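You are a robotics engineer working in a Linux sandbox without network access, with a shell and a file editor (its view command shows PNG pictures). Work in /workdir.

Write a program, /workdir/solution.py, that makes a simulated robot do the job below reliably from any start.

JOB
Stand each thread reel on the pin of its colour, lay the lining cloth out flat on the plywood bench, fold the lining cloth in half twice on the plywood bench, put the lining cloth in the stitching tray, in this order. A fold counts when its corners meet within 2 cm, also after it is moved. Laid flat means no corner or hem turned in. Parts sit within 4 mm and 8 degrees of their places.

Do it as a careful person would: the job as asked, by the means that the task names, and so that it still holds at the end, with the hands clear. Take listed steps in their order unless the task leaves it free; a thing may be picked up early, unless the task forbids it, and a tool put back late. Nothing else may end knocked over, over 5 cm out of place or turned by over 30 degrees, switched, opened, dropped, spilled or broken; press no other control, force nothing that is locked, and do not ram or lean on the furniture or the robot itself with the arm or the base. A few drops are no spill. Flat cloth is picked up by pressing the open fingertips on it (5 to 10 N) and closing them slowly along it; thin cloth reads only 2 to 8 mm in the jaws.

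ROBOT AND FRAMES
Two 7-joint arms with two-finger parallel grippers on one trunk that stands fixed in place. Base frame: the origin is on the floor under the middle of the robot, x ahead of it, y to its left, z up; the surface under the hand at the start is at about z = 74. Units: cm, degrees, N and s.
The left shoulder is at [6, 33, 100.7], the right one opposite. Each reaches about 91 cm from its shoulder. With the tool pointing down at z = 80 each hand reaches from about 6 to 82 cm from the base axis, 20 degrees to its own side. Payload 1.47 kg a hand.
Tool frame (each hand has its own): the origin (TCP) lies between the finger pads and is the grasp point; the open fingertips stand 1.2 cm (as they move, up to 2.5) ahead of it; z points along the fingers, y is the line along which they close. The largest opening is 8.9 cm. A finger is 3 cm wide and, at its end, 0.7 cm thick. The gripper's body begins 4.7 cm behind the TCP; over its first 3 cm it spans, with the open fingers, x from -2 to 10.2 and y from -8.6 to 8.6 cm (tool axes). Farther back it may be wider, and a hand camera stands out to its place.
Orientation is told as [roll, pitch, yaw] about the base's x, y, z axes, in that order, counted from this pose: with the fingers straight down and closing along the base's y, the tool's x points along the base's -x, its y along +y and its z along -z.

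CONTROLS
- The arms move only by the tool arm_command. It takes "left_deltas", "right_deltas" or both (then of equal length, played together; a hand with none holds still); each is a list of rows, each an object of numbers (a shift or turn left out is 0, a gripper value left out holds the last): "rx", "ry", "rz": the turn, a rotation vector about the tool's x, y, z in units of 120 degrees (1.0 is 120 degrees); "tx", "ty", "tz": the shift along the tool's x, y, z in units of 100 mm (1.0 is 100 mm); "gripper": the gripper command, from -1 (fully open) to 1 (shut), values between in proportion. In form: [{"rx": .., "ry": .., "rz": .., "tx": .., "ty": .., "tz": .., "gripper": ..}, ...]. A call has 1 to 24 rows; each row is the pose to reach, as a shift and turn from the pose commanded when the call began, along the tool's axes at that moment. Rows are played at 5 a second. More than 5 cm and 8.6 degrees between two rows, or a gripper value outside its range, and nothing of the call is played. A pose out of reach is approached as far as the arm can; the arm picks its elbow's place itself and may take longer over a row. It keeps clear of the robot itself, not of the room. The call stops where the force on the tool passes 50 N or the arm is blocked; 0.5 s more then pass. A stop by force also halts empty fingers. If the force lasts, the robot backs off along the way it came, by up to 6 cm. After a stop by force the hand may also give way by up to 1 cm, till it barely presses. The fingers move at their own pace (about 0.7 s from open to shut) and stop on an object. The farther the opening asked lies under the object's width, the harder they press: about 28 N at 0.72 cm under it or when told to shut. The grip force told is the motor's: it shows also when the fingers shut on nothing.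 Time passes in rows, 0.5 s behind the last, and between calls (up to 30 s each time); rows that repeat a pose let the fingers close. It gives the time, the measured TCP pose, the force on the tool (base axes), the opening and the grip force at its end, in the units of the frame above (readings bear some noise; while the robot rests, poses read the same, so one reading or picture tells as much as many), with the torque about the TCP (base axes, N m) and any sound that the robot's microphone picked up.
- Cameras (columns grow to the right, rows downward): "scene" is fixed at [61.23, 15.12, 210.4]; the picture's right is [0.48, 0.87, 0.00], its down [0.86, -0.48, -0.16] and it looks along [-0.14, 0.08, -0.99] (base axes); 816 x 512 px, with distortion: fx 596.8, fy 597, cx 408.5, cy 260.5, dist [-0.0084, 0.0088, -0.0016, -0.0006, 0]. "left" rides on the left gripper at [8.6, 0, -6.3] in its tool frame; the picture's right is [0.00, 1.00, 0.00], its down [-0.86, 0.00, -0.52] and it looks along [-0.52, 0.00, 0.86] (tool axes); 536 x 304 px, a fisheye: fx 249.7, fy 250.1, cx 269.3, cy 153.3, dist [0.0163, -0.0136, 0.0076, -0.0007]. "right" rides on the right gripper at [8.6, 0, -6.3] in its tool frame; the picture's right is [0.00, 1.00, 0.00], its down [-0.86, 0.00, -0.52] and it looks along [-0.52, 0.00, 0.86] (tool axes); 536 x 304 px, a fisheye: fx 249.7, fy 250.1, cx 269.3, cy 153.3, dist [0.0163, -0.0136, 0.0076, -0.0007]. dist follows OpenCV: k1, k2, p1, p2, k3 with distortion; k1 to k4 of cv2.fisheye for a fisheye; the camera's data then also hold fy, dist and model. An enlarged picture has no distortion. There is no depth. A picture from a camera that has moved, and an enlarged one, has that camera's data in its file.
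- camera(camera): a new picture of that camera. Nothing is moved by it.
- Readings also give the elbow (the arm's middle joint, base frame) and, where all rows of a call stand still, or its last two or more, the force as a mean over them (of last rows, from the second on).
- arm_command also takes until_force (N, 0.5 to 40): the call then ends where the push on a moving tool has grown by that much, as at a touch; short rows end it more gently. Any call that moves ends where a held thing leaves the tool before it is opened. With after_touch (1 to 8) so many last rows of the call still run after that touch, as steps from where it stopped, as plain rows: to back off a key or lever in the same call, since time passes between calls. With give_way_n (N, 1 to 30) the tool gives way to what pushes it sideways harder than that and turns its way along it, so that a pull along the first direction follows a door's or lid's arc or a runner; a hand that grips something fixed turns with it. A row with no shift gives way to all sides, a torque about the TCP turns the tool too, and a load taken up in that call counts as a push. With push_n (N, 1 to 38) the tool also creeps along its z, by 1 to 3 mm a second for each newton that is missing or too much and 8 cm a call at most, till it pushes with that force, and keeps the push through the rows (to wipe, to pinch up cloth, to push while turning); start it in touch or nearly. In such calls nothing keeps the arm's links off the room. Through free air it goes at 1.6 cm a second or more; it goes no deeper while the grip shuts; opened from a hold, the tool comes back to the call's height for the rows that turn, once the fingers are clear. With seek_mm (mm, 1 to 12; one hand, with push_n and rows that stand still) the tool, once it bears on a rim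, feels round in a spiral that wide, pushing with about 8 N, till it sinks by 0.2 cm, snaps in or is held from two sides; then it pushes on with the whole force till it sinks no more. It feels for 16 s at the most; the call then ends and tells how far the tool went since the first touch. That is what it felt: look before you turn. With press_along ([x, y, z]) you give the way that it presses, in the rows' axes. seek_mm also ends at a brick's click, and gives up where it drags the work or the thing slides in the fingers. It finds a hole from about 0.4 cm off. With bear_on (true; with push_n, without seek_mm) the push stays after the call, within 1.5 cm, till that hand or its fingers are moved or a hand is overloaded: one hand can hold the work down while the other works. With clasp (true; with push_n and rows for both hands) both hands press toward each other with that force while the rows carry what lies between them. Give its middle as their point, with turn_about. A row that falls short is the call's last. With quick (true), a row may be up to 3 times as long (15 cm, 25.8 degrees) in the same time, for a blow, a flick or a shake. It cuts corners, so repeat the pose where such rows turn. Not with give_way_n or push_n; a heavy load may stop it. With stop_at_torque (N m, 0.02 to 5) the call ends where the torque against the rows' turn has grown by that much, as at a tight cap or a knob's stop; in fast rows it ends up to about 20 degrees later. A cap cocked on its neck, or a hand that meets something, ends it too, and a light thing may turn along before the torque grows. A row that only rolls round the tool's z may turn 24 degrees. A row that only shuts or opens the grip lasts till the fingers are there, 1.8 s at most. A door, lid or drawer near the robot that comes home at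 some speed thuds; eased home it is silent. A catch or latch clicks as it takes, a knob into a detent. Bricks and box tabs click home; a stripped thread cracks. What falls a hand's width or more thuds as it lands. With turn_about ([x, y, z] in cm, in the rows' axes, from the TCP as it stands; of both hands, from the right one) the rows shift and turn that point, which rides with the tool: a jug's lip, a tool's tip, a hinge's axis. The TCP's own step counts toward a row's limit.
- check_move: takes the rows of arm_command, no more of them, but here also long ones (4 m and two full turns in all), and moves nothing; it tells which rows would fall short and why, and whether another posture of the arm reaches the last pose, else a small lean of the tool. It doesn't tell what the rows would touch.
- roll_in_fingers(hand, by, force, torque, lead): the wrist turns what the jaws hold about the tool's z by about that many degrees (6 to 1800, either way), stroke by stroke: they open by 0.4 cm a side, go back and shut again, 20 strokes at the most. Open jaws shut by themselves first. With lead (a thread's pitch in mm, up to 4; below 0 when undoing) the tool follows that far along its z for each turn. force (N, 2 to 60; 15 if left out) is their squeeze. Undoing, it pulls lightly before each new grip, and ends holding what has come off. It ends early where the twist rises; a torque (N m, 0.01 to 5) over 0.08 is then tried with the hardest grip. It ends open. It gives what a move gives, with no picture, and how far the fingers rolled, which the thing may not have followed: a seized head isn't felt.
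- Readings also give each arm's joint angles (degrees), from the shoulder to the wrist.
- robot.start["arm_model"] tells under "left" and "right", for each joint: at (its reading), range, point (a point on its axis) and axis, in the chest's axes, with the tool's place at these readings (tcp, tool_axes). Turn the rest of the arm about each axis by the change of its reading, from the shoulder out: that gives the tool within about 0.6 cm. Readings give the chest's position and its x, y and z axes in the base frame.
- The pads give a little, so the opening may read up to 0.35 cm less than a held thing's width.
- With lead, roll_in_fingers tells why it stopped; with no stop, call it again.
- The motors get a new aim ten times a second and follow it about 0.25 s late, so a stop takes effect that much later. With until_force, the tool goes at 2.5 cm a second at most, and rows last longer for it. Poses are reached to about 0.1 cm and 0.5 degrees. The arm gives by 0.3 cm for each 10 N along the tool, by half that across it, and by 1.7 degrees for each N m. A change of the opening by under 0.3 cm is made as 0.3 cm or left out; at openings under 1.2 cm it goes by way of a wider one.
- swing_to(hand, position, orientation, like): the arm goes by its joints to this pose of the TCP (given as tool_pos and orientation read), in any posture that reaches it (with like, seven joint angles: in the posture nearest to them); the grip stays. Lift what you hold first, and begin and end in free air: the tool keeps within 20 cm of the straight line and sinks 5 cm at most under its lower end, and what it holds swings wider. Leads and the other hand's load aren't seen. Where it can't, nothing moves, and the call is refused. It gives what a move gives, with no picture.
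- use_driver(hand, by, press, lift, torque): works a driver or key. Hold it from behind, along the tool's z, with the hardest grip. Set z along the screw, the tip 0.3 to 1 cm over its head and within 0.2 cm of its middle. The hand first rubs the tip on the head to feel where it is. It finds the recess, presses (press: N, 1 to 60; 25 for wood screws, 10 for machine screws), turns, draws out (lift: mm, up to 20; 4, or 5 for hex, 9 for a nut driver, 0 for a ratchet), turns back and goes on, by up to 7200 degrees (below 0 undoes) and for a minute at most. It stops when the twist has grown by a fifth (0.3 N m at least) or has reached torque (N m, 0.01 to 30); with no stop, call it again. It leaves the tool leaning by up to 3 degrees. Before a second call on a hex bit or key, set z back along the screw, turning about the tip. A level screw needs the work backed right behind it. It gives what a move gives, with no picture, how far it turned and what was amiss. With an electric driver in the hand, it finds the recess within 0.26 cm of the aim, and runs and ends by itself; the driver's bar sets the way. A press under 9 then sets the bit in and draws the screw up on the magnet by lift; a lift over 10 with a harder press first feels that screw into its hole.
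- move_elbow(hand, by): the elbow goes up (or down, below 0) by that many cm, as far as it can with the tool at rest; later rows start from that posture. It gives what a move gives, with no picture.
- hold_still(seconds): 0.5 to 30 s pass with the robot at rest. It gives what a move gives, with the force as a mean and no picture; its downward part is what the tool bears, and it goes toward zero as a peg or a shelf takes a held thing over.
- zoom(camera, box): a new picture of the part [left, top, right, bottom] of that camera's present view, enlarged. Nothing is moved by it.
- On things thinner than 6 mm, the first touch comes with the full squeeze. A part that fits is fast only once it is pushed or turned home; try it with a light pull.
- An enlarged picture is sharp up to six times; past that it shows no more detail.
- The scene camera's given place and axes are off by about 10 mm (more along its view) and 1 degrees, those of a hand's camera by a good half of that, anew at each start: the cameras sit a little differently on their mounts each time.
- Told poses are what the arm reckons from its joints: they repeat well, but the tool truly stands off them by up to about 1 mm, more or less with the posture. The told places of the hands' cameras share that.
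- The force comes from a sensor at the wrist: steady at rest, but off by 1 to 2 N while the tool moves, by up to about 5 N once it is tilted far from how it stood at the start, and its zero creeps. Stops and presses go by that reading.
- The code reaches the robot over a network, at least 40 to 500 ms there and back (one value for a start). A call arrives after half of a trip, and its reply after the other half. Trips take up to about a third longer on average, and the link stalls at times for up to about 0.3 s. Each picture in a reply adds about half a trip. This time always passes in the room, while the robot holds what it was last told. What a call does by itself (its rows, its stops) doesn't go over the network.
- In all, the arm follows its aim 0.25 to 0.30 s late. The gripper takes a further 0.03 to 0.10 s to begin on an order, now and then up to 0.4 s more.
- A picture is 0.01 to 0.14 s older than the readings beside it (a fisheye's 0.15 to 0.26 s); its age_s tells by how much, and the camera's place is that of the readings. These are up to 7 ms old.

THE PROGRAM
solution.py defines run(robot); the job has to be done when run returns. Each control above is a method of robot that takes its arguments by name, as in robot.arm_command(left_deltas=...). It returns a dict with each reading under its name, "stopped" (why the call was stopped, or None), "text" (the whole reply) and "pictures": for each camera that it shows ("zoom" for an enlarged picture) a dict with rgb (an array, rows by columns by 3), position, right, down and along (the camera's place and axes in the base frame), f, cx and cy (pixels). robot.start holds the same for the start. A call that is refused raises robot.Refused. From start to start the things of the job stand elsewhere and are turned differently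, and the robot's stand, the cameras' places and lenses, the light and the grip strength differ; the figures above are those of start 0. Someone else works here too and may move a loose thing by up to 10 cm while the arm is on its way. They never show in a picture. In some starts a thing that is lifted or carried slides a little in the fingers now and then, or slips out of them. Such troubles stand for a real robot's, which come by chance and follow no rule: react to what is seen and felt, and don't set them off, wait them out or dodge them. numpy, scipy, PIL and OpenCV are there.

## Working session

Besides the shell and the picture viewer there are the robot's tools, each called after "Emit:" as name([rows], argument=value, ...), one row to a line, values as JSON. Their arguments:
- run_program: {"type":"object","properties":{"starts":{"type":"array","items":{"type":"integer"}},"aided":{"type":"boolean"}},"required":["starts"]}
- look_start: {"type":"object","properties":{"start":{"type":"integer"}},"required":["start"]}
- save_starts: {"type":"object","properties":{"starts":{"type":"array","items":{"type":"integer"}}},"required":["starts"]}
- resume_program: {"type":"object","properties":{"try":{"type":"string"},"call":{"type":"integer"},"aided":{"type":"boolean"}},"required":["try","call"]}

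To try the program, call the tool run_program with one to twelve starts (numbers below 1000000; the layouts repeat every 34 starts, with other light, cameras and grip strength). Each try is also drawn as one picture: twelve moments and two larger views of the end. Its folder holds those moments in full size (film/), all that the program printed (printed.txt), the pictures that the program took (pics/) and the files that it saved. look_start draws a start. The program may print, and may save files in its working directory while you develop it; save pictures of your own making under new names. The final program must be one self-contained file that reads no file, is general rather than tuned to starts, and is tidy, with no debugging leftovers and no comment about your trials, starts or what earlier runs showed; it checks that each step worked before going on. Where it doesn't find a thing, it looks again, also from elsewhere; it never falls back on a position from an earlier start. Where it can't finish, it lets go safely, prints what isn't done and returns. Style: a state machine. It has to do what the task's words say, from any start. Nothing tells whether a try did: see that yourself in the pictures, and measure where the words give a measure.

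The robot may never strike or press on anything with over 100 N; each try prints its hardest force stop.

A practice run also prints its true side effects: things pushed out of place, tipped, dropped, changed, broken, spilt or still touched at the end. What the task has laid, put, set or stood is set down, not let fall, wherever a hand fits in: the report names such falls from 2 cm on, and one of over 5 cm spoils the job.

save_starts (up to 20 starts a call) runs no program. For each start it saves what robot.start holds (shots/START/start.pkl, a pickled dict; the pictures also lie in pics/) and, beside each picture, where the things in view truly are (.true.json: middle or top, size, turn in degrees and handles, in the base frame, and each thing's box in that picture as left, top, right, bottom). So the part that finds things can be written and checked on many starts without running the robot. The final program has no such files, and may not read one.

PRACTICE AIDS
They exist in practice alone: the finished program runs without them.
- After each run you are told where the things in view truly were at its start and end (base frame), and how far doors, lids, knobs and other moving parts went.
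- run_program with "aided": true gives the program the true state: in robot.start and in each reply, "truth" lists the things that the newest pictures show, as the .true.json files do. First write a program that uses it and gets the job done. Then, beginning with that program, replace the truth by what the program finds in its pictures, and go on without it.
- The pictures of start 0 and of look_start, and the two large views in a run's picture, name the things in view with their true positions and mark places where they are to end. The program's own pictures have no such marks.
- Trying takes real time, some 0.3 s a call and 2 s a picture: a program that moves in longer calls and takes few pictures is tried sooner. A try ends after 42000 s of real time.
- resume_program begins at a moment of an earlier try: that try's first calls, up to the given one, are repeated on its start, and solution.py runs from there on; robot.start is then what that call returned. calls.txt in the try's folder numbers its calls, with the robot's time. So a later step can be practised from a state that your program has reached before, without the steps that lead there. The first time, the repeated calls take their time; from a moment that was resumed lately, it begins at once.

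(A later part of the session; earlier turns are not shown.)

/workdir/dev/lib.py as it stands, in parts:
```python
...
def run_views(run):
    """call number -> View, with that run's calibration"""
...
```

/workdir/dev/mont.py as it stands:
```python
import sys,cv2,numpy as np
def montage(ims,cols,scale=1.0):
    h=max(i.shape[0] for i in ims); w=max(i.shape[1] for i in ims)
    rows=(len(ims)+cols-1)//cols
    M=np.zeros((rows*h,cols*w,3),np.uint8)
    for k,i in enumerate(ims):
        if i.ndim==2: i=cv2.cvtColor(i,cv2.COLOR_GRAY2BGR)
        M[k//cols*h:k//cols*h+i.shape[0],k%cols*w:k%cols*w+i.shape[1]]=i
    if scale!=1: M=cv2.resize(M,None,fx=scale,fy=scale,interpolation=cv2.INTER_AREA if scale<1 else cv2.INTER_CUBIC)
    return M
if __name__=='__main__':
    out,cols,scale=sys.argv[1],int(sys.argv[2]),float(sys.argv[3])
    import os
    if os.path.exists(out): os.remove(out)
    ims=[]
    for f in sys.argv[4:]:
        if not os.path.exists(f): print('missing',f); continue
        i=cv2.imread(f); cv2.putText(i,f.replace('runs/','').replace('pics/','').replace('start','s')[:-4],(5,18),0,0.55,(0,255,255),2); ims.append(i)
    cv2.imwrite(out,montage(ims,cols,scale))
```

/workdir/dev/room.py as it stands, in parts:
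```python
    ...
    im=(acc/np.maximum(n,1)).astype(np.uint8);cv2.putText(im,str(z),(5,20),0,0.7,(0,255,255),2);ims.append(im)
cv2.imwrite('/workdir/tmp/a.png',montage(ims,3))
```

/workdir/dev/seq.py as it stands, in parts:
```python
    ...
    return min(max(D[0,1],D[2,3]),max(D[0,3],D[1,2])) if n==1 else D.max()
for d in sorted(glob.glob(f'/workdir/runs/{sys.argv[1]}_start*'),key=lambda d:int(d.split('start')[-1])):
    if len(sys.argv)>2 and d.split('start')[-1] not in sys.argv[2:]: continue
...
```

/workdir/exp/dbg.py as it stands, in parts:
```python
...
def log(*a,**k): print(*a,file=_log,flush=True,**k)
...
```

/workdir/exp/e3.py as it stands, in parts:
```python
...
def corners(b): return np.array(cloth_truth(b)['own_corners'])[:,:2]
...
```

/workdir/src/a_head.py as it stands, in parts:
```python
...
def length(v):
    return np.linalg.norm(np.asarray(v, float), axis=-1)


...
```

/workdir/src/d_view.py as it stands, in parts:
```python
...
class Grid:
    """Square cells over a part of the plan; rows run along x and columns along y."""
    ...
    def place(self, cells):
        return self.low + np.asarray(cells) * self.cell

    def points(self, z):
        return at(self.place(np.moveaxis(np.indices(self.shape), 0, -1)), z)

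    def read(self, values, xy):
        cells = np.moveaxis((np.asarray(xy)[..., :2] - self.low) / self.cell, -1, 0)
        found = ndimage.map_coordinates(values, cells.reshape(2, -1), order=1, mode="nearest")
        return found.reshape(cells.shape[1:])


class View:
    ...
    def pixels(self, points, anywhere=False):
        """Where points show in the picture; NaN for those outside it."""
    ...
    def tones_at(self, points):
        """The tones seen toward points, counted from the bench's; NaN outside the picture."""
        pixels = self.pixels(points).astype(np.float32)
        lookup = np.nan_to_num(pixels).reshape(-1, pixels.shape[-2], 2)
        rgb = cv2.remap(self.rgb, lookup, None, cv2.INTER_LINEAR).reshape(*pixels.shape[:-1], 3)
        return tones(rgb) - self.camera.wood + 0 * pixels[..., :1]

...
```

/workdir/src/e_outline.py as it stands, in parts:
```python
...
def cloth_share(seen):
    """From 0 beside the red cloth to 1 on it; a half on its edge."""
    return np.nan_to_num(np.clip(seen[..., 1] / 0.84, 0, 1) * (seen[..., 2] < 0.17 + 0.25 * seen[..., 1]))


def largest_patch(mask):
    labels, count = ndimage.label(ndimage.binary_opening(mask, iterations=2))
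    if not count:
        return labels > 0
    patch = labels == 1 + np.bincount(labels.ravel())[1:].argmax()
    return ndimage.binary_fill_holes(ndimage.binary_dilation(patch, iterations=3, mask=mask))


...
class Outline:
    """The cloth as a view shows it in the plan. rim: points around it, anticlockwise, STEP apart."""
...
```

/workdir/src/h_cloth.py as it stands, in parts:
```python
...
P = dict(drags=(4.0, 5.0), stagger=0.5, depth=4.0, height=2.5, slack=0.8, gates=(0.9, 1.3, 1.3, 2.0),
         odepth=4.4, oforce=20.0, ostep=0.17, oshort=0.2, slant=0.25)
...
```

```bash
cd /workdir; for x in 3:192 5:179 15:159 15:281 26:145; do echo "== $x"; grep -A48 "LOOK #${x#*:} " runs/104_start${x%:*}/log.txt | sed -E 's/\[[0-9.]+s real[^]]*\]//; s/ T\[[^]]*\]//g; s/ F\[[^]]*\]//g' | awk '/LOOK/{n++} n<2' | grep -E "LOOK|PINCH|TRAIL|^      C|arm_c.*L .*R " | cut -c1-190; done
```

```text
== 3:192
  LOOK #192 area 810 sides [21.6  36.88 20.93 38.64] uneven 0.5 folds 0 stuck 0 (0.51, [[20.8, 28.5, 74.1], [20.3, -9.0, 74.2], [20.4, -10.1, 74.1], [20.9, 27.3, 74.2]])
  #195  arm_c  L [37.44 25.33 83.28] h82 l[-0.  0.] w4.99 R [37.55 -7.04 83.31] h-88 l[-0.  0.] w5.04
      C 20.8,28.5,74.1 20.3,-9.0,74.2 20.4,-10.1,74.1 20.9,27.3,74.2 0.51 75.0
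  #196  arm_c {'until_force': 15.0} L [37.54 25.23 78.04] h82 l[-0.  0.] w4.99 R [37.61 -7.   78.04] h-88 l[0. 0.] w5.04
      C 20.8,28.5,74.1 20.3,-9.0,74.2 20.4,-10.1,74.1 20.9,27.3,74.2 0.51 75.0
  #197  arm_c  L [37.66 25.26 76.46] h82 l[ 0. -0.] w5.08 R [37.61 -6.99 76.44] h-88 l[-0.  0.] w5.04
      C 20.8,28.5,74.1 20.3,-9.0,74.2 20.4,-10.1,74.1 20.9,27.3,74.2 0.51 74.9
  #198  arm_c  L [37.61 25.23 76.7 ] h82 l[ 1. -0.] w0.44 R [37.6  -7.02 76.69] h-88 l[-0.  0.] w0.59
      C 23.3,28.8,74.1 21.9,-8.6,74.2 22.0,-9.8,74.1 23.3,27.6,74.2 0.44 76.3
  PINCH right spot [37.57 -7.03] in -178 ridge True open 5.0 F 10.0 h-88 lean [ 0. -0.] -> w 0.59
  PINCH left spot [37.54 25.26] in 172 ridge True open 5.0 F 10.0 h82 lean [0. 0.] -> w 0.44
  #199  arm_c  L [ 54.23  28.87 124.26] h90 l[ 6. -0.] w0.44 R [ 53.62  -1.55 124.66] h-90 l[15. 10.] w0.44
      C 56.1,32.1,107.5 54.3,-3.2,106.0 54.4,-4.8,106.8 54.6,30.7,107.9 0.11 124.0
  #200  arm_c {'until_force': 2.5} L [ 54.2   30.67 124.35] h90 l[ 6. -1.] w0.48 R [ 53.63  -3.44 124.59] h-90 l[15. 10.] w0.44
      C 54.6,33.2,107.2 54.9,-3.0,105.7 55.1,-4.5,106.4 54.6,32.2,107.8 0.08 123.9
  TRAIL hands 2 dir 0 run 46 right [63.5  -1.94 76.5 ] h-90 l[0. 0.] hung h-90 l[0. 0.] left [63.5  30.94 76.5 ] h90 l[0. 0.] hung h90 l[-41.   8.]
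  #201  arm_c  L [ 18.62  30.58 119.04] h90 l[-41.   8.] w0.44 R [ 17.06  -1.81 119.22] h-90 l[0. 0.] w0.44
      C 17.2,34.7,102.8 17.8,-2.4,100.2 17.8,-3.8,101.1 16.3,33.4,103.8 0.09 118.5
  #202  arm_c  L [59.48 31.02 80.44] h90 l[ 0. -0.] w0.44 R [59.33 -2.08 80.23] h-90 l[-0.  0.] w0.44
      C 47.5,34.3,74.1 45.4,-2.7,74.3 44.8,-3.9,74.1 47.1,32.9,74.1 0.36 79.6
  #203  arm_c {'until_force': 15.0} L [63.51 30.9  78.96] h90 l[-0. -0.] w0.44 R [63.48 -1.98 78.89] h-90 l[-0. -0.] w0.44
      C 49.6,34.4,74.1 47.5,-2.9,74.2 47.4,-4.1,74.1 49.7,33.1,74.2 0.39 78.1
  #204  arm_c  L [63.56 30.9  78.89] h90 l[-0.  0.] w6.01 R [63.47 -1.96 78.93] h-90 l[-0. -0.] w6.01
      C 49.6,34.4,74.1 47.5,-2.9,74.2 47.4,-4.1,74.1 49.6,33.1,74.2 0.42 75.9
  #205  arm_c  L [65.61 30.95 90.98] h90 l[ 0. -0.] w6.01 R [65.74 -1.91 90.96] h-90 l[ 0. -0.] w6.01
      C 49.6,34.4,74.1 47.5,-2.9,74.2 47.4,-4.1,74.1 49.6,33.1,74.2 0.42 75.9
== 5:179
  LOOK #179 area 813 sides [37.61 21.44 37.37 21.69] uneven 1.5 folds 0 stuck 0 (0.51, [[21.8, 18.4, 74.8], [22.4, -18.8, 74.1], [22.1, -18.7, 74.1], [21.6, 18.9, 74.1]])
  #182  arm_c  L [39.   16.73 83.3 ] h90 l[-0.  0.] w5.05 R [ 39.15 -14.45  83.32] h-111 l[-0. -0.] w4.99
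      C 21.8,18.4,74.8 22.4,-18.8,74.1 22.1,-18.7,74.1 21.6,18.9,74.1 0.51 75.9
  #183  arm_c {'until_force': 15.0} L [39.07 16.7  78.06] h90 l[-0.  0.] w5.05 R [ 39.15 -14.41  78.06] h-111 l[-0.  0.] w4.99
      C 21.8,18.4,74.8 22.4,-18.8,74.1 22.1,-18.7,74.1 21.6,18.9,74.1 0.51 75.9
  #184  arm_c  L [39.2  16.69 76.55] h90 l[ 0. -0.] w4.77 R [ 39.25 -14.37  76.51] h-112 l[0. 0.] w5.08
      C 22.1,18.5,74.8 22.5,-18.8,74.1 22.1,-18.7,74.1 21.9,19.1,74.1 0.51 75.1
  #185  arm_c  L [39.22 16.68 76.7 ] h90 l[ 0. -1.] w0.4 R [ 39.28 -14.34  76.74] h-112 l[ 0. -0.] w0.19
      C 24.0,18.0,74.8 24.8,-19.3,74.1 22.9,-18.6,74.1 23.7,19.1,74.1 0.45 76.6
  PINCH right spot [ 39.16 -14.42] in 158 ridge True open 5.0 F 10.0 h-112 lean [-0. -0.] -> w 0.19
  PINCH left spot [39.06 16.72] in 180 ridge True open 5.0 F 10.0 h90 lean [0. 0.] -> w 0.4
  #186  arm_c  L [ 54.3   30.33 124.43] h90 l[ 6. -0.] w0.4 R [ 53.59  -0.19 124.69] h-90 l[20. 14.] w0.19
      C 54.1,31.7,105.8 51.3,-5.0,108.6 53.7,0.0,97.8 56.1,35.8,106.6 0.13 124.1
  #187  arm_c {'until_force': 2.5} L [ 54.27  31.39 124.4 ] h90 l[ 6. -0.] w0.37 R [ 53.6   -1.19 124.62] h-90 l[20. 14.] w0.19
      C 54.0,31.5,106.1 51.4,-5.4,108.5 54.1,-0.1,98.1 56.0,36.0,106.2 0.11 124.1
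  TRAIL hands 2 dir 4 run 48 right [64.99  1.73 76.5 ] h-86 l[0. 0.] hung h-86 l[0. 0.] left [62.81 32.85 76.5 ] h94 l[0. 0.] hung h94 l[-40.  12.]
  #188  arm_c  L [ 19.06  29.14 119.21] h94 l[-40.  12.] w0.37 R [ 17.49  -1.49 119.26] h-86 l[ 0. -0.] w0.19
      C 16.6,30.8,102.1 11.6,-5.1,104.5 18.2,-1.2,93.1 19.8,34.4,101.9 0.12 119.2
  #189  arm_c  L [58.87 32.66 80.46] h94 l[-0.  0.] w0.28 R [60.86  1.63 80.29] h-86 l[-0.  0.] w0.19
      C 44.3,32.2,74.7 48.1,-4.6,74.1 38.0,0.0,74.4 45.8,35.9,74.1 0.5 80.1
  #190  arm_c {'until_force': 15.0} L [62.79 32.86 78.87] h94 l[ 0. -0.] w0.28 R [65.06  1.8  78.92] h-86 l[0. 0.] w0.19
      C 47.8,32.3,74.7 51.9,-4.7,74.1 41.3,0.1,74.3 48.6,35.9,74.1 0.51 78.7
  #191  arm_c  L [62.82 32.88 78.95] h94 l[ 0. -0.] w6.01 R [65.06  1.8  78.95] h-86 l[0. 0.] w5.95
      C 47.8,32.3,74.7 52.1,-4.8,74.1 41.3,0.2,74.4 48.6,35.9,74.1 0.55 76.1
  #192  arm_c  L [65.05 33.07 91.03] h94 l[-0. -0.] w6.01 R [67.2   1.93 90.97] h-86 l[ 0. -0.] w5.95
      C 47.8,32.3,74.7 52.1,-4.8,74.1 41.3,0.2,74.4 48.6,35.9,74.1 0.55 76.1
== 15:159
  LOOK #159 area 805 sides [43.88 18.65 42.87 18.21] uneven 1.4 folds 0 stuck 0 (0.5, [[21.6, 26.6, 75.0], [21.5, 26.3, 74.1], [21.7, -17.1, 74.1], [21.2, -16.7, 74.1]])
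  #162  arm_c  L [34.71 22.3  83.5 ] h121 l[ 4. -6.] w4.96 R [ 35.63 -14.33  83.19] h-88 l[ 0. -0.] w4.96
      C 21.6,26.6,75.0 21.5,26.3,74.1 21.7,-17.1,74.1 21.2,-16.7,74.1 0.5 76.1
  #163  arm_c {'until_force': 15.0} L [34.76 22.31 78.14] h121 l[ 4. -6.] w4.96 R [ 35.58 -14.26  78.13] h-88 l[0. 0.] w4.96
      C 21.6,26.6,75.0 21.5,26.3,74.1 21.7,-17.1,74.1 21.2,-16.7,74.1 0.5 76.2
  #164  arm_c  L [34.83 22.32 76.56] h121 l[ 4. -6.] w5.0 R [ 35.62 -14.31  76.39] h-88 l[-0. -0.] w5.0
      C 21.6,26.6,75.0 21.5,26.3,74.1 21.7,-17.1,74.1 21.2,-16.7,74.1 0.5 75.5
  #165  arm_c  L [34.85 22.32 76.53] h121 l[ 4. -6.] w5.08 R [ 35.67 -14.31  76.37] h-88 l[-0. -0.] w5.08
      C 21.6,26.6,75.0 21.5,26.3,74.1 21.7,-17.1,74.1 21.2,-16.7,74.1 0.5 75.5
  #166  arm_c  L [34.74 22.44 76.8 ] h121 l[ 4. -6.] w0.2 R [ 35.6  -14.31  76.71] h-88 l[-0. -0.] w0.2
      C 23.4,27.1,74.9 22.8,26.5,74.1 21.9,-16.4,74.1 23.9,-15.9,74.4 0.45 77.0
  PINCH right spot [ 35.59 -14.31] in -178 ridge True open 5.0 F 10.0 h-88 lean [ 0. -0.] -> w 0.2
  PINCH left spot [34.89 22.1 ] in -149 ridge True open 5.0 F 10.0 h121 lean [ 4. -6.] -> w 0.2
  #167  arm_c  L [ 51.84  19.6  124.49] h90 l[ 6. -2.] w0.2 R [ 51.53 -10.76 124.48] h-90 l[11.  5.] w0.2
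      C 42.9,25.0,119.1 55.7,21.5,102.5 55.9,-14.6,102.7 54.0,-12.4,109.1 0.21 124.9
  #169  arm_c {'until_force': 2.5} L [ 51.69  22.93 124.51] h90 l[ 6. -2.] w0.2 R [ 51.57 -14.13 124.57] h-90 l[11.  5.] w0.2
      C 41.6,24.5,120.5 52.7,20.6,102.9 53.4,-16.1,102.1 52.0,-14.2,109.2 0.17 125.0
  TRAIL hands 2 dir 180 run 51 right [ 31.   -13.49  76.5 ] h-90 l[0. 0.] hung h-90 l[46. 12.] left [31.   22.49 77.29] h90 l[-13.  25.] hung h90 l[47. 17.]
  #170  arm_c  L [ 80.54  21.89 118.6 ] h90 l[47. 17.] w0.2 R [ 80.46 -13.84 118.69] h-90 l[47. 12.] w0.2
      C 73.5,23.9,110.4 81.1,22.5,98.1 82.5,-16.6,97.9 82.9,-13.7,103.8 0.13 119.5
  #171  arm_c  L [35.55 21.31 81.04] h90 l[-13.  25.] w0.2 R [ 34.86 -13.4   80.58] h-90 l[-0. -0.] w0.2
      C 25.6,19.1,81.3 54.3,21.6,74.1 54.1,-15.9,74.5 45.2,-12.4,74.1 0.55 82.6
  #172  arm_c {'until_force': 15.0} L [31.51 21.52 79.46] h90 l[-13.  25.] w0.2 R [ 31.   -13.42  78.97] h-90 l[-0. -0.] w0.2
      C 21.8,18.9,79.5 51.2,22.6,74.1 50.8,-16.2,74.5 43.3,-12.1,74.1 0.57 81.0
  #173  arm_c  L [31.55 21.51 79.46] h90 l[-13.  26.] w6.0 R [ 31.01 -13.43  78.96] h-90 l[-0. -0.] w6.0
      C 20.0,21.9,75.1 51.2,22.6,74.1 50.8,-16.2,74.5 43.3,-12.2,74.1 0.6 77.6
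  #174  arm_c  L [29.11 21.53 90.97] h90 l[-13.  25.] w6.0 R [ 28.7  -13.53  90.96] h-90 l[-0. -0.] w6.0
      C 20.0,21.9,75.1 51.2,22.6,74.1 50.8,-16.2,74.5 43.3,-12.2,74.1 0.6 77.6
== 15:281
  LOOK #281 area 802 sides [38.18 22.06 37.52 20.03] uneven 0.6 folds 0 stuck 0 (0.5, [[21.8, 23.4, 74.1], [20.6, -14.3, 74.1], [21.0, -14.9, 74.7], [21.6, 22.7, 74.2]])
  #284  arm_c  L [36.87 19.34 83.53] h87 l[ 1. 16.] w4.96 R [ 38.44 -12.1   83.22] h-90 l[0. 0.] w4.96
      C 21.8,23.4,74.1 20.6,-14.3,74.1 21.0,-14.9,74.7 21.6,22.7,74.2 0.5 76.1
  #285  arm_c {'until_force': 15.0} L [36.81 19.31 78.44] h87 l[ 1. 16.] w4.96 R [ 38.44 -12.12  78.05] h-90 l[0. 0.] w4.96
      C 21.8,23.4,74.1 20.6,-14.3,74.1 21.0,-14.9,74.7 21.6,22.7,74.2 0.5 76.1
  #286  arm_c  L [36.84 19.28 76.66] h87 l[ 1. 16.] w5.04 R [ 38.53 -12.05  76.4 ] h-90 l[-0. -0.] w5.0
      C 21.8,23.4,74.1 20.7,-14.3,74.1 21.0,-14.9,74.7 21.7,22.7,74.2 0.51 75.8
  #287  arm_c  L [36.83 19.28 76.66] h87 l[ 1. 16.] w5.04 R [ 38.55 -12.05  76.38] h-90 l[-0. -0.] w5.04
      C 21.8,23.4,74.1 20.7,-14.3,74.1 21.0,-14.9,74.7 21.7,22.7,74.2 0.51 75.8
  #288  arm_c  L [36.84 19.22 77.01] h87 l[ 1. 16.] w0.72 R [ 38.4  -12.14  76.64] h-90 l[ 0. -0.] w0.2
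      C 24.3,23.5,74.1 21.4,-13.8,74.1 23.2,-14.9,74.8 24.1,22.7,74.1 0.43 76.5
  PINCH right spot [ 38.44 -12.13] in -180 ridge True open 5.0 F 10.0 h-90 lean [ 0. -0.] -> w 0.2
  PINCH left spot [36.85 19.93] in 177 ridge True open 5.0 F 10.0 h87 lean [ 1. 16.] -> w 0.72
  #289  arm_c  L [ 51.52  19.51 124.46] h90 l[ 6. -2.] w0.72 R [ 51.72 -10.78 124.62] h-90 l[10.  5.] w0.2
      C 52.5,24.1,109.5 51.8,-7.9,98.8 51.2,-12.1,106.0 55.4,20.1,110.0 0.13 124.1
  #290  arm_c {'until_force': 2.5} L [ 51.53  21.12 124.59] h90 l[ 6. -2.] w0.0 R [ 51.63 -12.35 124.68] h-90 l[11.  5.] w0.2
      C 54.3,-31.1,89.7 55.1,-24.9,106.2 59.8,-16.6,110.1 53.9,-32.5,97.1 0.15 123.9
  TRAIL hands 1 dir 0 run 55 right [68.    4.5  77.01] h-90 l[ 0. 20.] hung h-90 l[-1. 14.]
      C 13.0,6.8,81.6 11.4,4.5,97.1 13.8,2.4,104.6 9.8,10.7,86.1 0.1 122.4
      C 26.9,6.1,74.1 44.0,3.4,75.7 50.2,1.5,74.5 32.9,15.7,74.6 0.27 80.9
      C 30.1,6.8,74.1 46.9,3.5,75.6 54.0,0.2,74.4 37.7,16.7,75.9 0.29 79.3
      C 30.1,6.8,74.1 46.9,3.6,75.6 54.0,0.2,74.6 37.6,16.9,75.4 0.3 78.1
      C 30.1,6.8,74.1 46.9,3.6,75.6 54.0,0.2,74.6 37.6,16.9,75.4 0.3 78.1
== 26:145
  LOOK #145 area 826 sides [38.71 21.23 37.43 21.94] uneven 1.5 folds 0 stuck 0 (0.51, [[25.8, 30.1, 74.1], [25.8, -7.2, 74.1], [28.0, -8.4, 74.7], [25.7, 28.4, 74.3]])
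  #148  arm_c  L [43.12 27.41 83.25] h88 l[0. 0.] w5.05 R [43.14 -3.64 83.22] h-100 l[-0.  0.] w5.05
      C 25.8,30.1,74.1 25.8,-7.2,74.1 28.0,-8.4,74.7 25.7,28.4,74.3 0.51 75.6
  #149  arm_c {'until_force': 15.0} L [43.2  27.38 78.1 ] h88 l[0. 0.] w5.05 R [42.99 -3.68 78.08] h-100 l[-0.  0.] w5.05
      C 25.8,30.1,74.1 25.8,-7.2,74.1 28.0,-8.4,74.7 25.7,28.4,74.3 0.51 75.6
  #150  arm_c  L [43.33 27.39 76.58] h88 l[ 0. -0.] w4.84 R [43.14 -3.63 76.43] h-100 l[ 0. -0.] w5.05
      C 26.4,30.4,74.1 25.8,-7.1,74.1 27.9,-8.3,74.7 26.3,28.6,74.3 0.5 75.3
  #151  arm_c  L [43.19 27.35 76.74] h87 l[ 0. -0.] w0.2 R [43.09 -3.61 76.68] h-100 l[ 0. -0.] w0.84
      C 26.0,29.8,74.1 27.3,-7.5,74.1 29.8,-8.7,74.6 27.4,28.0,74.2 0.46 76.6
  PINCH right spot [43.05 -3.63] in 170 ridge True open 5.0 F 10.0 h-100 lean [-0. -0.] -> w 0.84
  PINCH left spot [43.14 27.41] in 178 ridge True open 5.0 F 10.0 h88 lean [0. 0.] -> w 0.2
  #152  arm_c  L [ 52.29  33.5  124.2 ] h90 l[-1.  0.] w0.2 R [ 51.31   2.9  124.72] h-90 l[19. 15.] w0.75
      C 53.1,35.4,98.2 56.2,4.3,99.5 53.7,-1.0,108.7 52.7,34.0,105.5 0.09 124.8
  #153  arm_c {'until_force': 2.5} L [ 52.27  34.02 124.26] h90 l[-0.  0.] w0.2 R [ 51.19   2.36 124.71] h-90 l[19. 15.] w0.75
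      C 52.9,35.3,98.3 55.2,3.0,99.5 53.0,-0.9,108.6 52.5,34.0,105.7 0.08 124.6
  TRAIL hands 2 dir 0 run 46 right [69.    2.37 76.82] h-90 l[12.  7.] hung h-90 l[12.  7.] left [69.   32.63 76.5 ] h90 l[0. 0.] hung h90 l[-30.   1.]
  #154  arm_c  L [ 23.76  32.35 119.15] h90 l[-30.   0.] w0.2 R [ 22.15   2.14 119.32] h-90 l[12.  7.] w0.75
      C 23.0,35.3,93.4 27.0,1.0,93.9 22.5,-2.8,103.3 22.0,33.5,101.4 0.1 118.9
  #155  arm_c  L [64.77 32.67 80.2 ] h90 l[-0.  0.] w0.2 R [64.45  2.13 80.69] h-90 l[12.  7.] w0.75
      C 43.6,35.2,74.1 47.0,-0.1,74.1 52.1,-3.2,74.4 49.4,33.5,74.2 0.51 80.3
  #156  arm_c {'until_force': 15.0} L [69.02 32.69 78.99] h90 l[0. 0.] w0.2 R [68.47  2.02 79.25] h-90 l[12.  7.] w0.75
      C 47.2,35.7,74.1 48.4,0.2,74.1 55.5,-2.2,75.7 53.1,33.8,74.2 0.54 78.9
  #157  arm_c  L [69.   32.65 78.98] h90 l[-0.  0.] w6.0 R [68.45  2.03 79.22] h-90 l[12.  7.] w5.97
      C 47.2,35.7,74.1 48.5,0.2,74.1 55.4,-2.1,75.7 53.1,33.8,74.2 0.58 75.9
  #158  arm_c  L [71.17 32.67 90.9 ] h90 l[-0.  0.] w6.0 R [70.8   2.09 90.94] h-90 l[12.  7.] w5.97
      C 47.2,35.7,74.1 48.5,0.2,74.1 55.4,-2.1,75.7 53.1,33.8,74.2 0.58 75.9
```

```bash
cd /workdir; cat > dev/flats.py <<'E'
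import sys,re,glob,numpy as np
np.set_printoptions(precision=1,suppress=True)
for d in sorted(sum([glob.glob(f'/workdir/runs/{r}_start*') for r in sys.argv[1:]],[])):
    st='';last=None
    for l in open(d+'/log.txt'):
        if l.startswith('STATE') and 'look_at' not in l: st=l.split()[1]
        if l.startswith('  LOOK'):
            m=re.search(r'#(\d+) area (\d+) sides \[(.*?)\] uneven (\S+) folds (\S+) stuck \d+ (.*)',l); t=eval(m[6]); C=np.array(t[1]); D=np.linalg.norm(C[:,None]-C,axis=2)
            if st=='pat_corners': last=f"{d.split('/')[-1]:12} #{m[1]:3} {m[2]} sides {np.array(m[3].split(),float)} un {m[4]} true {np.array([D[0,1],D[1,2],D[2,3],D[3,0]])} z {C[:,2]-74} {t[0]}"
            elif st=='fold_once' and last: print(last,f'-> S {min(max(D[0,1],D[2,3]),max(D[0,3],D[1,2])):.1f}'); last=None
E
python dev/flats.py 089 104
```

```text
089_start1   #189 1601 sides [37.2 43.1 36.5 43.3] un 0.5 true [37.3 43.5 37.2 43.2] z [0.2 0.1 0.1 0.2] 0.99 -> S 0.7
089_start12  #105 1569 sides [36.6 42.1 36.8 42.9] un 0.7 true [37.1 42.3 36.3 42.9] z [0.1 0.5 1.  0.1] 0.98 -> S 0.8
089_start12  #228 1600 sides [37.  42.9 36.9 43.2] un 0.4 true [37.3 43.4 37.1 42.9] z [0.1 0.1 0.1 1. ] 0.99 -> S 1.7
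089_start18  #153 1620 sides [43.4 37.  43.4 37.2] un 0.5 true [37.2 43.2 36.8 43.2] z [0.1 0.1 0.1 0.1] 1.0 -> S 0.9
089_start23  #160 1604 sides [36.8 43.  37.  43.4] un 0.7 true [36.7 43.4 37.4 42.6] z [0.1 0.1 0.1 0.1] 0.99 -> S 37.8
089_start27  #143 1616 sides [43.1 37.3 42.8 37.5] un 0.4 true [37.  42.7 37.4 43.2] z [0.7 0.4 0.6 0.1] 1.0 -> S 0.6
089_start27  #275 1617 sides [43.3 37.  43.3 37.3] un 0.5 true [37.2 43.4 36.3 42.7] z [0.1 0.3 0.1 1.5] 1.0 -> S 0.9
089_start28  #120 1600 sides [37.2 42.2 37.4 43.1] un 0.4 true [37.7 43.3 37.2 42.7] z [0.6 0.1 0.1 0.1] 1.0 -> S 6.6
089_start28  #421 1614 sides [37.2 43.2 37.3 43. ] un 0.4 true [37.3 43.1 37.5 43.1] z [0.1 0.1 0.1 0.1] 1.0 -> S 0.5
089_start32  #172 1610 sides [37.1 42.9 37.  43.6] un 0.8 true [37.2 42.5 36.8 43.4] z [0.1 1.2 0.1 0.1] 1.0 -> S 0.8
089_start33  #119 1569 sides [42.2 36.5 42.9 36.9] un 0.7 true [36.4 42.5 36.7 42.1] z [0.2 0.2 0.1 0.1] 0.97 -> S 0.5
089_start4   #180 1614 sides [37.3 43.3 37.4 42.8] un 0.9 true [36.1 42.9 37.2 42.7] z [0.8 0.1 1.  0.1] 0.99 -> S 0.9
089_start4   #308 1629 sides [43.3 37.2 43.6 37.4] un 0.6 true [37.3 43.  36.8 43.1] z [0.1 0.1 0.1 1.5] 1.0 -> S 0.4
089_start5   #138 1609 sides [37.1 43.2 36.8 43.4] un 0.8 true [36.8 42.7 36.8 42.7] z [0.1 1.5 0.7 0.9] 0.99 -> S 0.6
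089_start5   #250 1619 sides [37.2 43.  37.4 43.3] un 0.7 true [36.8 42.7 37.2 42.8] z [0.4 0.1 0.1 0.2] 1.0 -> S 2.0
089_start7   #229 1591 sides [42.2 37.3 42.5 37.4] un 0.7 true [37.1 41.8 36.6 42.7] z [0.1 0.1 0.1 1. ] 0.99 -> S 36.1
104_start1   #108 1578 sides [42.7 36.4 43.1 36.7] un 0.4 true [37.1 42.7 36.5 43.2] z [0.1 0.1 0.9 0.7] 0.98 -> S 0.9
104_start11  #193 1611 sides [37.3 43.5 37.  42.8] un 0.9 true [37.1 43.7 36.6 43. ] z [0.1 0.1 0.1 0.1] 1.0 -> S 2.0
104_start13  #100 1565 sides [36.1 42.3 37.3 42.5] un 0.6 true [37.1 42.8 35.2 43.2] z [0.4 0.3 0.7 0.1] 0.98 -> S 0.9
104_start13  #221 1601 sides [42.7 37.1 43.3 36.9] un 0.5 true [37.7 43.7 36.8 43.2] z [0.1 0.1 0.2 0.4] 1.0 -> S 0.6
104_start15  #143 1601 sides [43.  37.1 42.5 37.3] un 0.8 true [36.9 42.8 36.8 42.8] z [1.2 0.2 0.3 0.1] 0.99 -> S 1.0
104_start15  #265 1614 sides [37.4 43.  36.8 43.4] un 0.3 true [37.3 43.1 37.3 43.4] z [0.9 0.1 0.6 0.1] 0.99 -> S 0.9
104_start20  #140 1614 sides [37.2 42.8 37.4 43.2] un 0.8 true [37.2 43.  36.4 43.4] z [0.5 0.3 0.9 0.1] 1.0 -> S 0.6
104_start25  #89  1589 sides [36.9 42.7 36.7 43.1] un 0.4 true [37.2 43.2 36.5 43.5] z [0.1 0.3 0.1 0.1] 0.98 -> S 1.3
104_start25  #276 1625 sides [43.3 37.2 43.5 37.3] un 0.7 true [37.2 42.9 37.4 43.3] z [0.1 0.8 0.1 0.6] 1.0 -> S 0.8
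104_start26  #129 1627 sides [43.2 37.1 43.4 37.7] un 0.6 true [36.8 43.3 36.6 43. ] z [0.6 0.6 0.6 0.1] 0.99 -> S 2.6
104_start26  #257 1632 sides [37.5 43.1 37.4 43.5] un 0.4 true [37.3 43.3 37.  43.5] z [0.1 0.1 0.4 0.9] 1.0 -> S 0.5
104_start3   #175 1618 sides [37.5 43.  36.9 43.6] un 0.9 true [36.2 43.1 37.3 43.4] z [0.1 0.1 0.1 0.1] 1.0 -> S 1.2
104_start3   #330 1632 sides [43.8 37.  43.2 37.8] un 0.7 true [36.3 42.9 36.6 42.5] z [0.1 0.1 1.  1.3] 0.99 -> S 0.7
104_start30  #134 1591 sides [37.3 42.5 36.8 42.9] un 0.8 true [36.5 43.  36.7 42.5] z [0.2 0.1 0.8 0.3] 0.99 -> S 0.8
104_start32  #109 1599 sides [36.8 43.  37.  43.2] un 0.3 true [37.5 43.4 37.1 43.5] z [0.1 0.1 0.1 0.1] 1.0 -> S 0.2
104_start5   #162 1626 sides [37.2 43.4 37.2 43.4] un 0.3 true [37.1 43.5 37.3 42.9] z [0.6 0.1 0.1 1.2] 1.0 -> S 0.9
104_start8   #171 1619 sides [37.3 43.1 37.1 43.4] un 0.5 true [36.7 43.2 37.3 43.3] z [0.1 0.1 0.1 0.1] 0.99 -> S 0.6
```

```bash
cd /workdir/dev; cat > crs.py <<'E'
from lib import *
from PIL import Image
import pickle
items=[]
for d in sorted(glob.glob(f'/workdir/runs/{sys.argv[1]}_start*')):
    V=run_views(d.split('/')[-1])
    for c,(e,w) in V.cal['cams'].items(): V.cams[c].wood=np.array(w,np.float32)
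    st=''
    for l in open(d+'/log.txt'):
        if l.startswith('STATE') and 'look_at' not in l: st=l.split()[1]
        if l.startswith('  LOOK') and st in sys.argv[2:]:
            m=re.search(r'#(\d+) area (\d+) .*stuck \d+ (.*)',l); n=int(m[1]); C=np.array(eval(m[3])[1]); v=V[n]
            g=Grid((15,-70),(105,70),.5); P=g.points(74.2); P=P[largest_patch(cloth_share(v.tones_at(P))>.5)][:,:2]
            o=Outline(v,P.min(0)-4,P.max(0)+4)
            groups=[C[np.argsort(C[:,1])[:2]],C[np.argsort(C[:,1])[2:]]] if int(m[2])>600 else [C]
            for G in groups:
                S=length(G[:,None]-G).max(); c=o.corners[length(o.corners-np.median(G[:,:2],0)).argmin()]; c=c+2.5*np.sign(o.corners.mean(0)-c)
                g=Grid(c-3.5,c+3.5,.05); px=np.nan_to_num(v.pixels(g.points(74.2)),nan=-5).astype(np.float32)
                im=cv2.remap(v.rgb,px,None,cv2.INTER_LINEAR)[:140,:140].copy()
                cr=np.clip(o.grid.read(o.creases*(o.depth>.9),g.points(0))[:140,:140]*255/.04,0,255).astype(np.uint8); cr=np.dstack([cr]*3)
                cr[...,2]=np.maximum(cr[...,2],70*(o.grid.read(o.depth,g.points(0))[:140,:140]<1.5))
                for p in G: cv2.circle(im,tuple(((p[:2]-g.low)/g.cell).astype(int)[::-1].tolist()),2,(0,255,255),1)
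                im=np.ascontiguousarray(np.hstack([im[::-1,::-1],cr[::-1,::-1]])); cv2.putText(im,f"{d.split('start')[-1]}#{n} S{S:.1f}",(4,14),0,.45,(255,255,255),1); items.append(im)
C=6
while len(items)%C: items.append(items[0]*0)
Image.fromarray(np.vstack([np.hstack(items[i:i+C]) for i in range(0,len(items),C)])).save('/workdir/tmp/a.png')
E
time python crs.py 104 fold_once pat_ends pat_in_tray
```

```text
real	0m3.154s
user	0m2.945s
sys	0m0.214s
```

View /workdir/tmp/a.png

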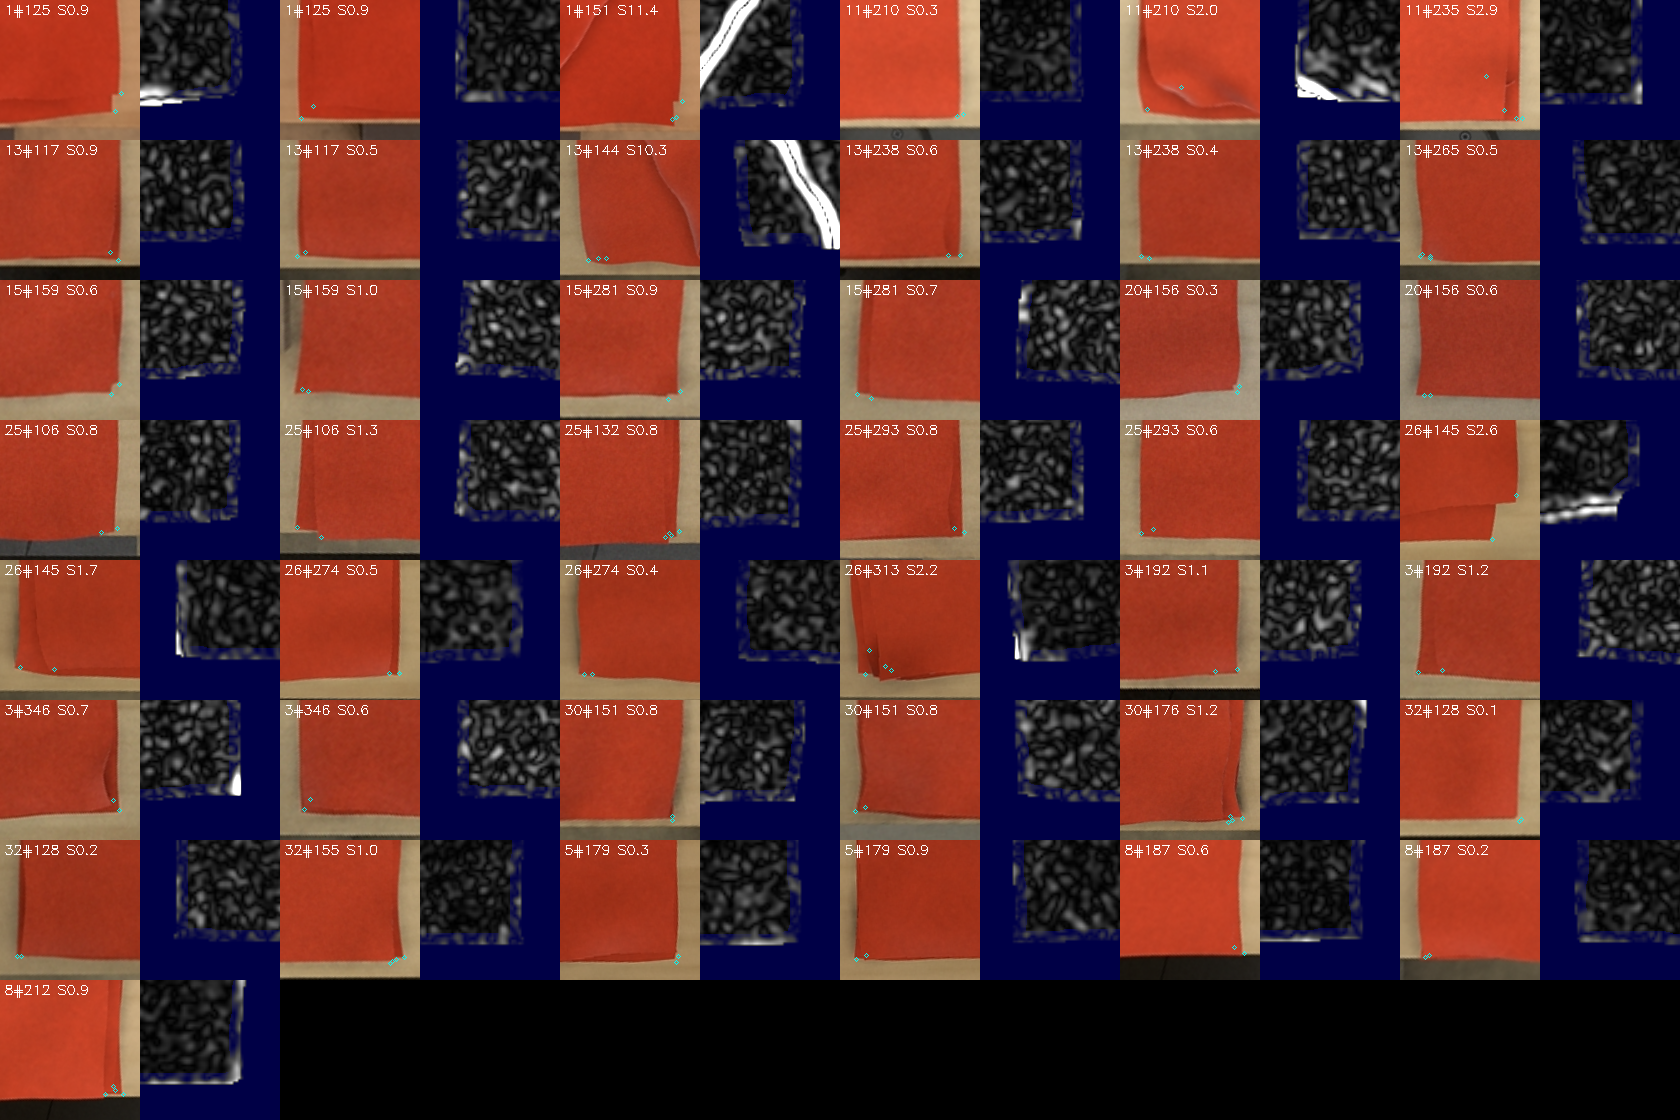

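```bash
cd /workdir/dev; cat > crs2.py <<'E'
from lib import *
out=[]
for d in sorted(glob.glob(f'/workdir/runs/{sys.argv[1]}_start*')):
    V=run_views(d.split('/')[-1])
    for c,(e,w) in V.cal['cams'].items(): V.cams[c].wood=np.array(w,np.float32)
    st=''
    for l in open(d+'/log.txt'):
        if l.startswith('STATE') and 'look_at' not in l: st=l.split()[1]
        if l.startswith('  LOOK') and st in sys.argv[2:]:
            m=re.search(r'#(\d+) area (\d+) .*stuck \d+ (.*)',l); n=int(m[1]); C=np.array(eval(m[3])[1]); v=V[n]
            g=Grid((15,-70),(105,70),.5); P=g.points(74.2); P=P[largest_patch(cloth_share(v.tones_at(P))>.5)][:,:2]
            o=Outline(v,P.min(0)-4,P.max(0)+4)
            groups=[C[np.argsort(C[:,1])[:2]],C[np.argsort(C[:,1])[2:]]] if int(m[2])>600 else [C]
            for G in groups:
                S=length(G[:,None]-G).max(); c=o.corners[length(o.corners-np.median(G[:,:2],0)).argmin()]
                r=[int((length(o.grid.place(np.argwhere((o.creases>t)&(o.depth>dp)))-c)<7).sum()) for t in(.025,.03) for dp in(1.2,1.35,1.5)]
                if max(r) or S>1.5: out.append((S,f"{d.split('start')[-1]}#{n} {st} S{S:.1f} {r} all {len(o.inner_edges)}"))
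for o in sorted(out): print(o[1])
E
python crs2.py 104 fold_once fold_again pat_ends pat_in_tray put_in_tray
```

```text
20#168 fold_again S0.4 [3, 3, 3, 0, 0, 0] all 206
13#117 fold_once S0.5 [1, 0, 0, 0, 0, 0] all 0
3#346 fold_once S0.6 [10, 8, 5, 3, 3, 1] all 1
3#346 fold_once S0.7 [8, 2, 1, 6, 0, 0] all 1
8#240 put_in_tray S0.7 [38, 8, 0, 32, 6, 0] all 0
15#281 fold_once S0.7 [7, 4, 2, 3, 0, 0] all 166
25#120 fold_again S0.8 [12, 0, 0, 10, 0, 0] all 0
25#132 pat_ends S0.8 [3, 3, 0, 0, 0, 0] all 0
30#151 fold_once S0.8 [3, 3, 0, 0, 0, 0] all 0
26#288 fold_again S0.9 [265, 253, 238, 177, 172, 164] all 169
8#212 pat_ends S0.9 [4, 0, 0, 0, 0, 0] all 0
15#281 fold_once S0.9 [2, 2, 2, 0, 0, 0] all 166
1#125 fold_once S0.9 [42, 39, 20, 31, 30, 14] all 195
15#159 fold_once S1.0 [9, 8, 8, 1, 1, 1] all 23
25#306 fold_again S1.1 [1, 1, 1, 0, 0, 0] all 0
3#192 fold_once S1.1 [3, 3, 3, 0, 0, 0] all 194
20#168 fold_again S1.2 [191, 191, 190, 119, 119, 119] all 206
30#176 pat_ends S1.2 [12, 3, 0, 8, 1, 0] all 0
25#106 fold_once S1.3 [2, 2, 2, 0, 0, 0] all 0
8#200 fold_again S1.6 [193, 150, 98, 162, 121, 74] all 60
26#145 fold_once S1.7 [0, 0, 0, 0, 0, 0] all 1332
11#210 fold_once S2.0 [69, 52, 27, 49, 32, 14] all 0
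26#313 pat_ends S2.2 [14, 8, 0, 4, 3, 0] all 0
26#301 fold_again S2.2 [35, 17, 2, 20, 11, 0] all 0
26#145 fold_once S2.6 [76, 64, 30, 48, 40, 17] all 1332
11#235 pat_ends S2.9 [0, 0, 0, 0, 0, 0] all 0
11#223 fold_again S3.1 [21, 5, 0, 9, 0, 0] all 0
13#130 fold_again S9.6 [538, 530, 514, 497, 490, 475] all 1658
30#164 fold_again S10.2 [448, 434, 412, 396, 382, 364] all 1840
13#144 pat_ends S10.3 [382, 370, 346, 355, 343, 320] all 1133
1#139 fold_again S10.5 [421, 412, 393, 382, 373, 355] all 2242
1#151 pat_ends S11.4 [310, 305, 295, 295, 291, 282] all 1946
```

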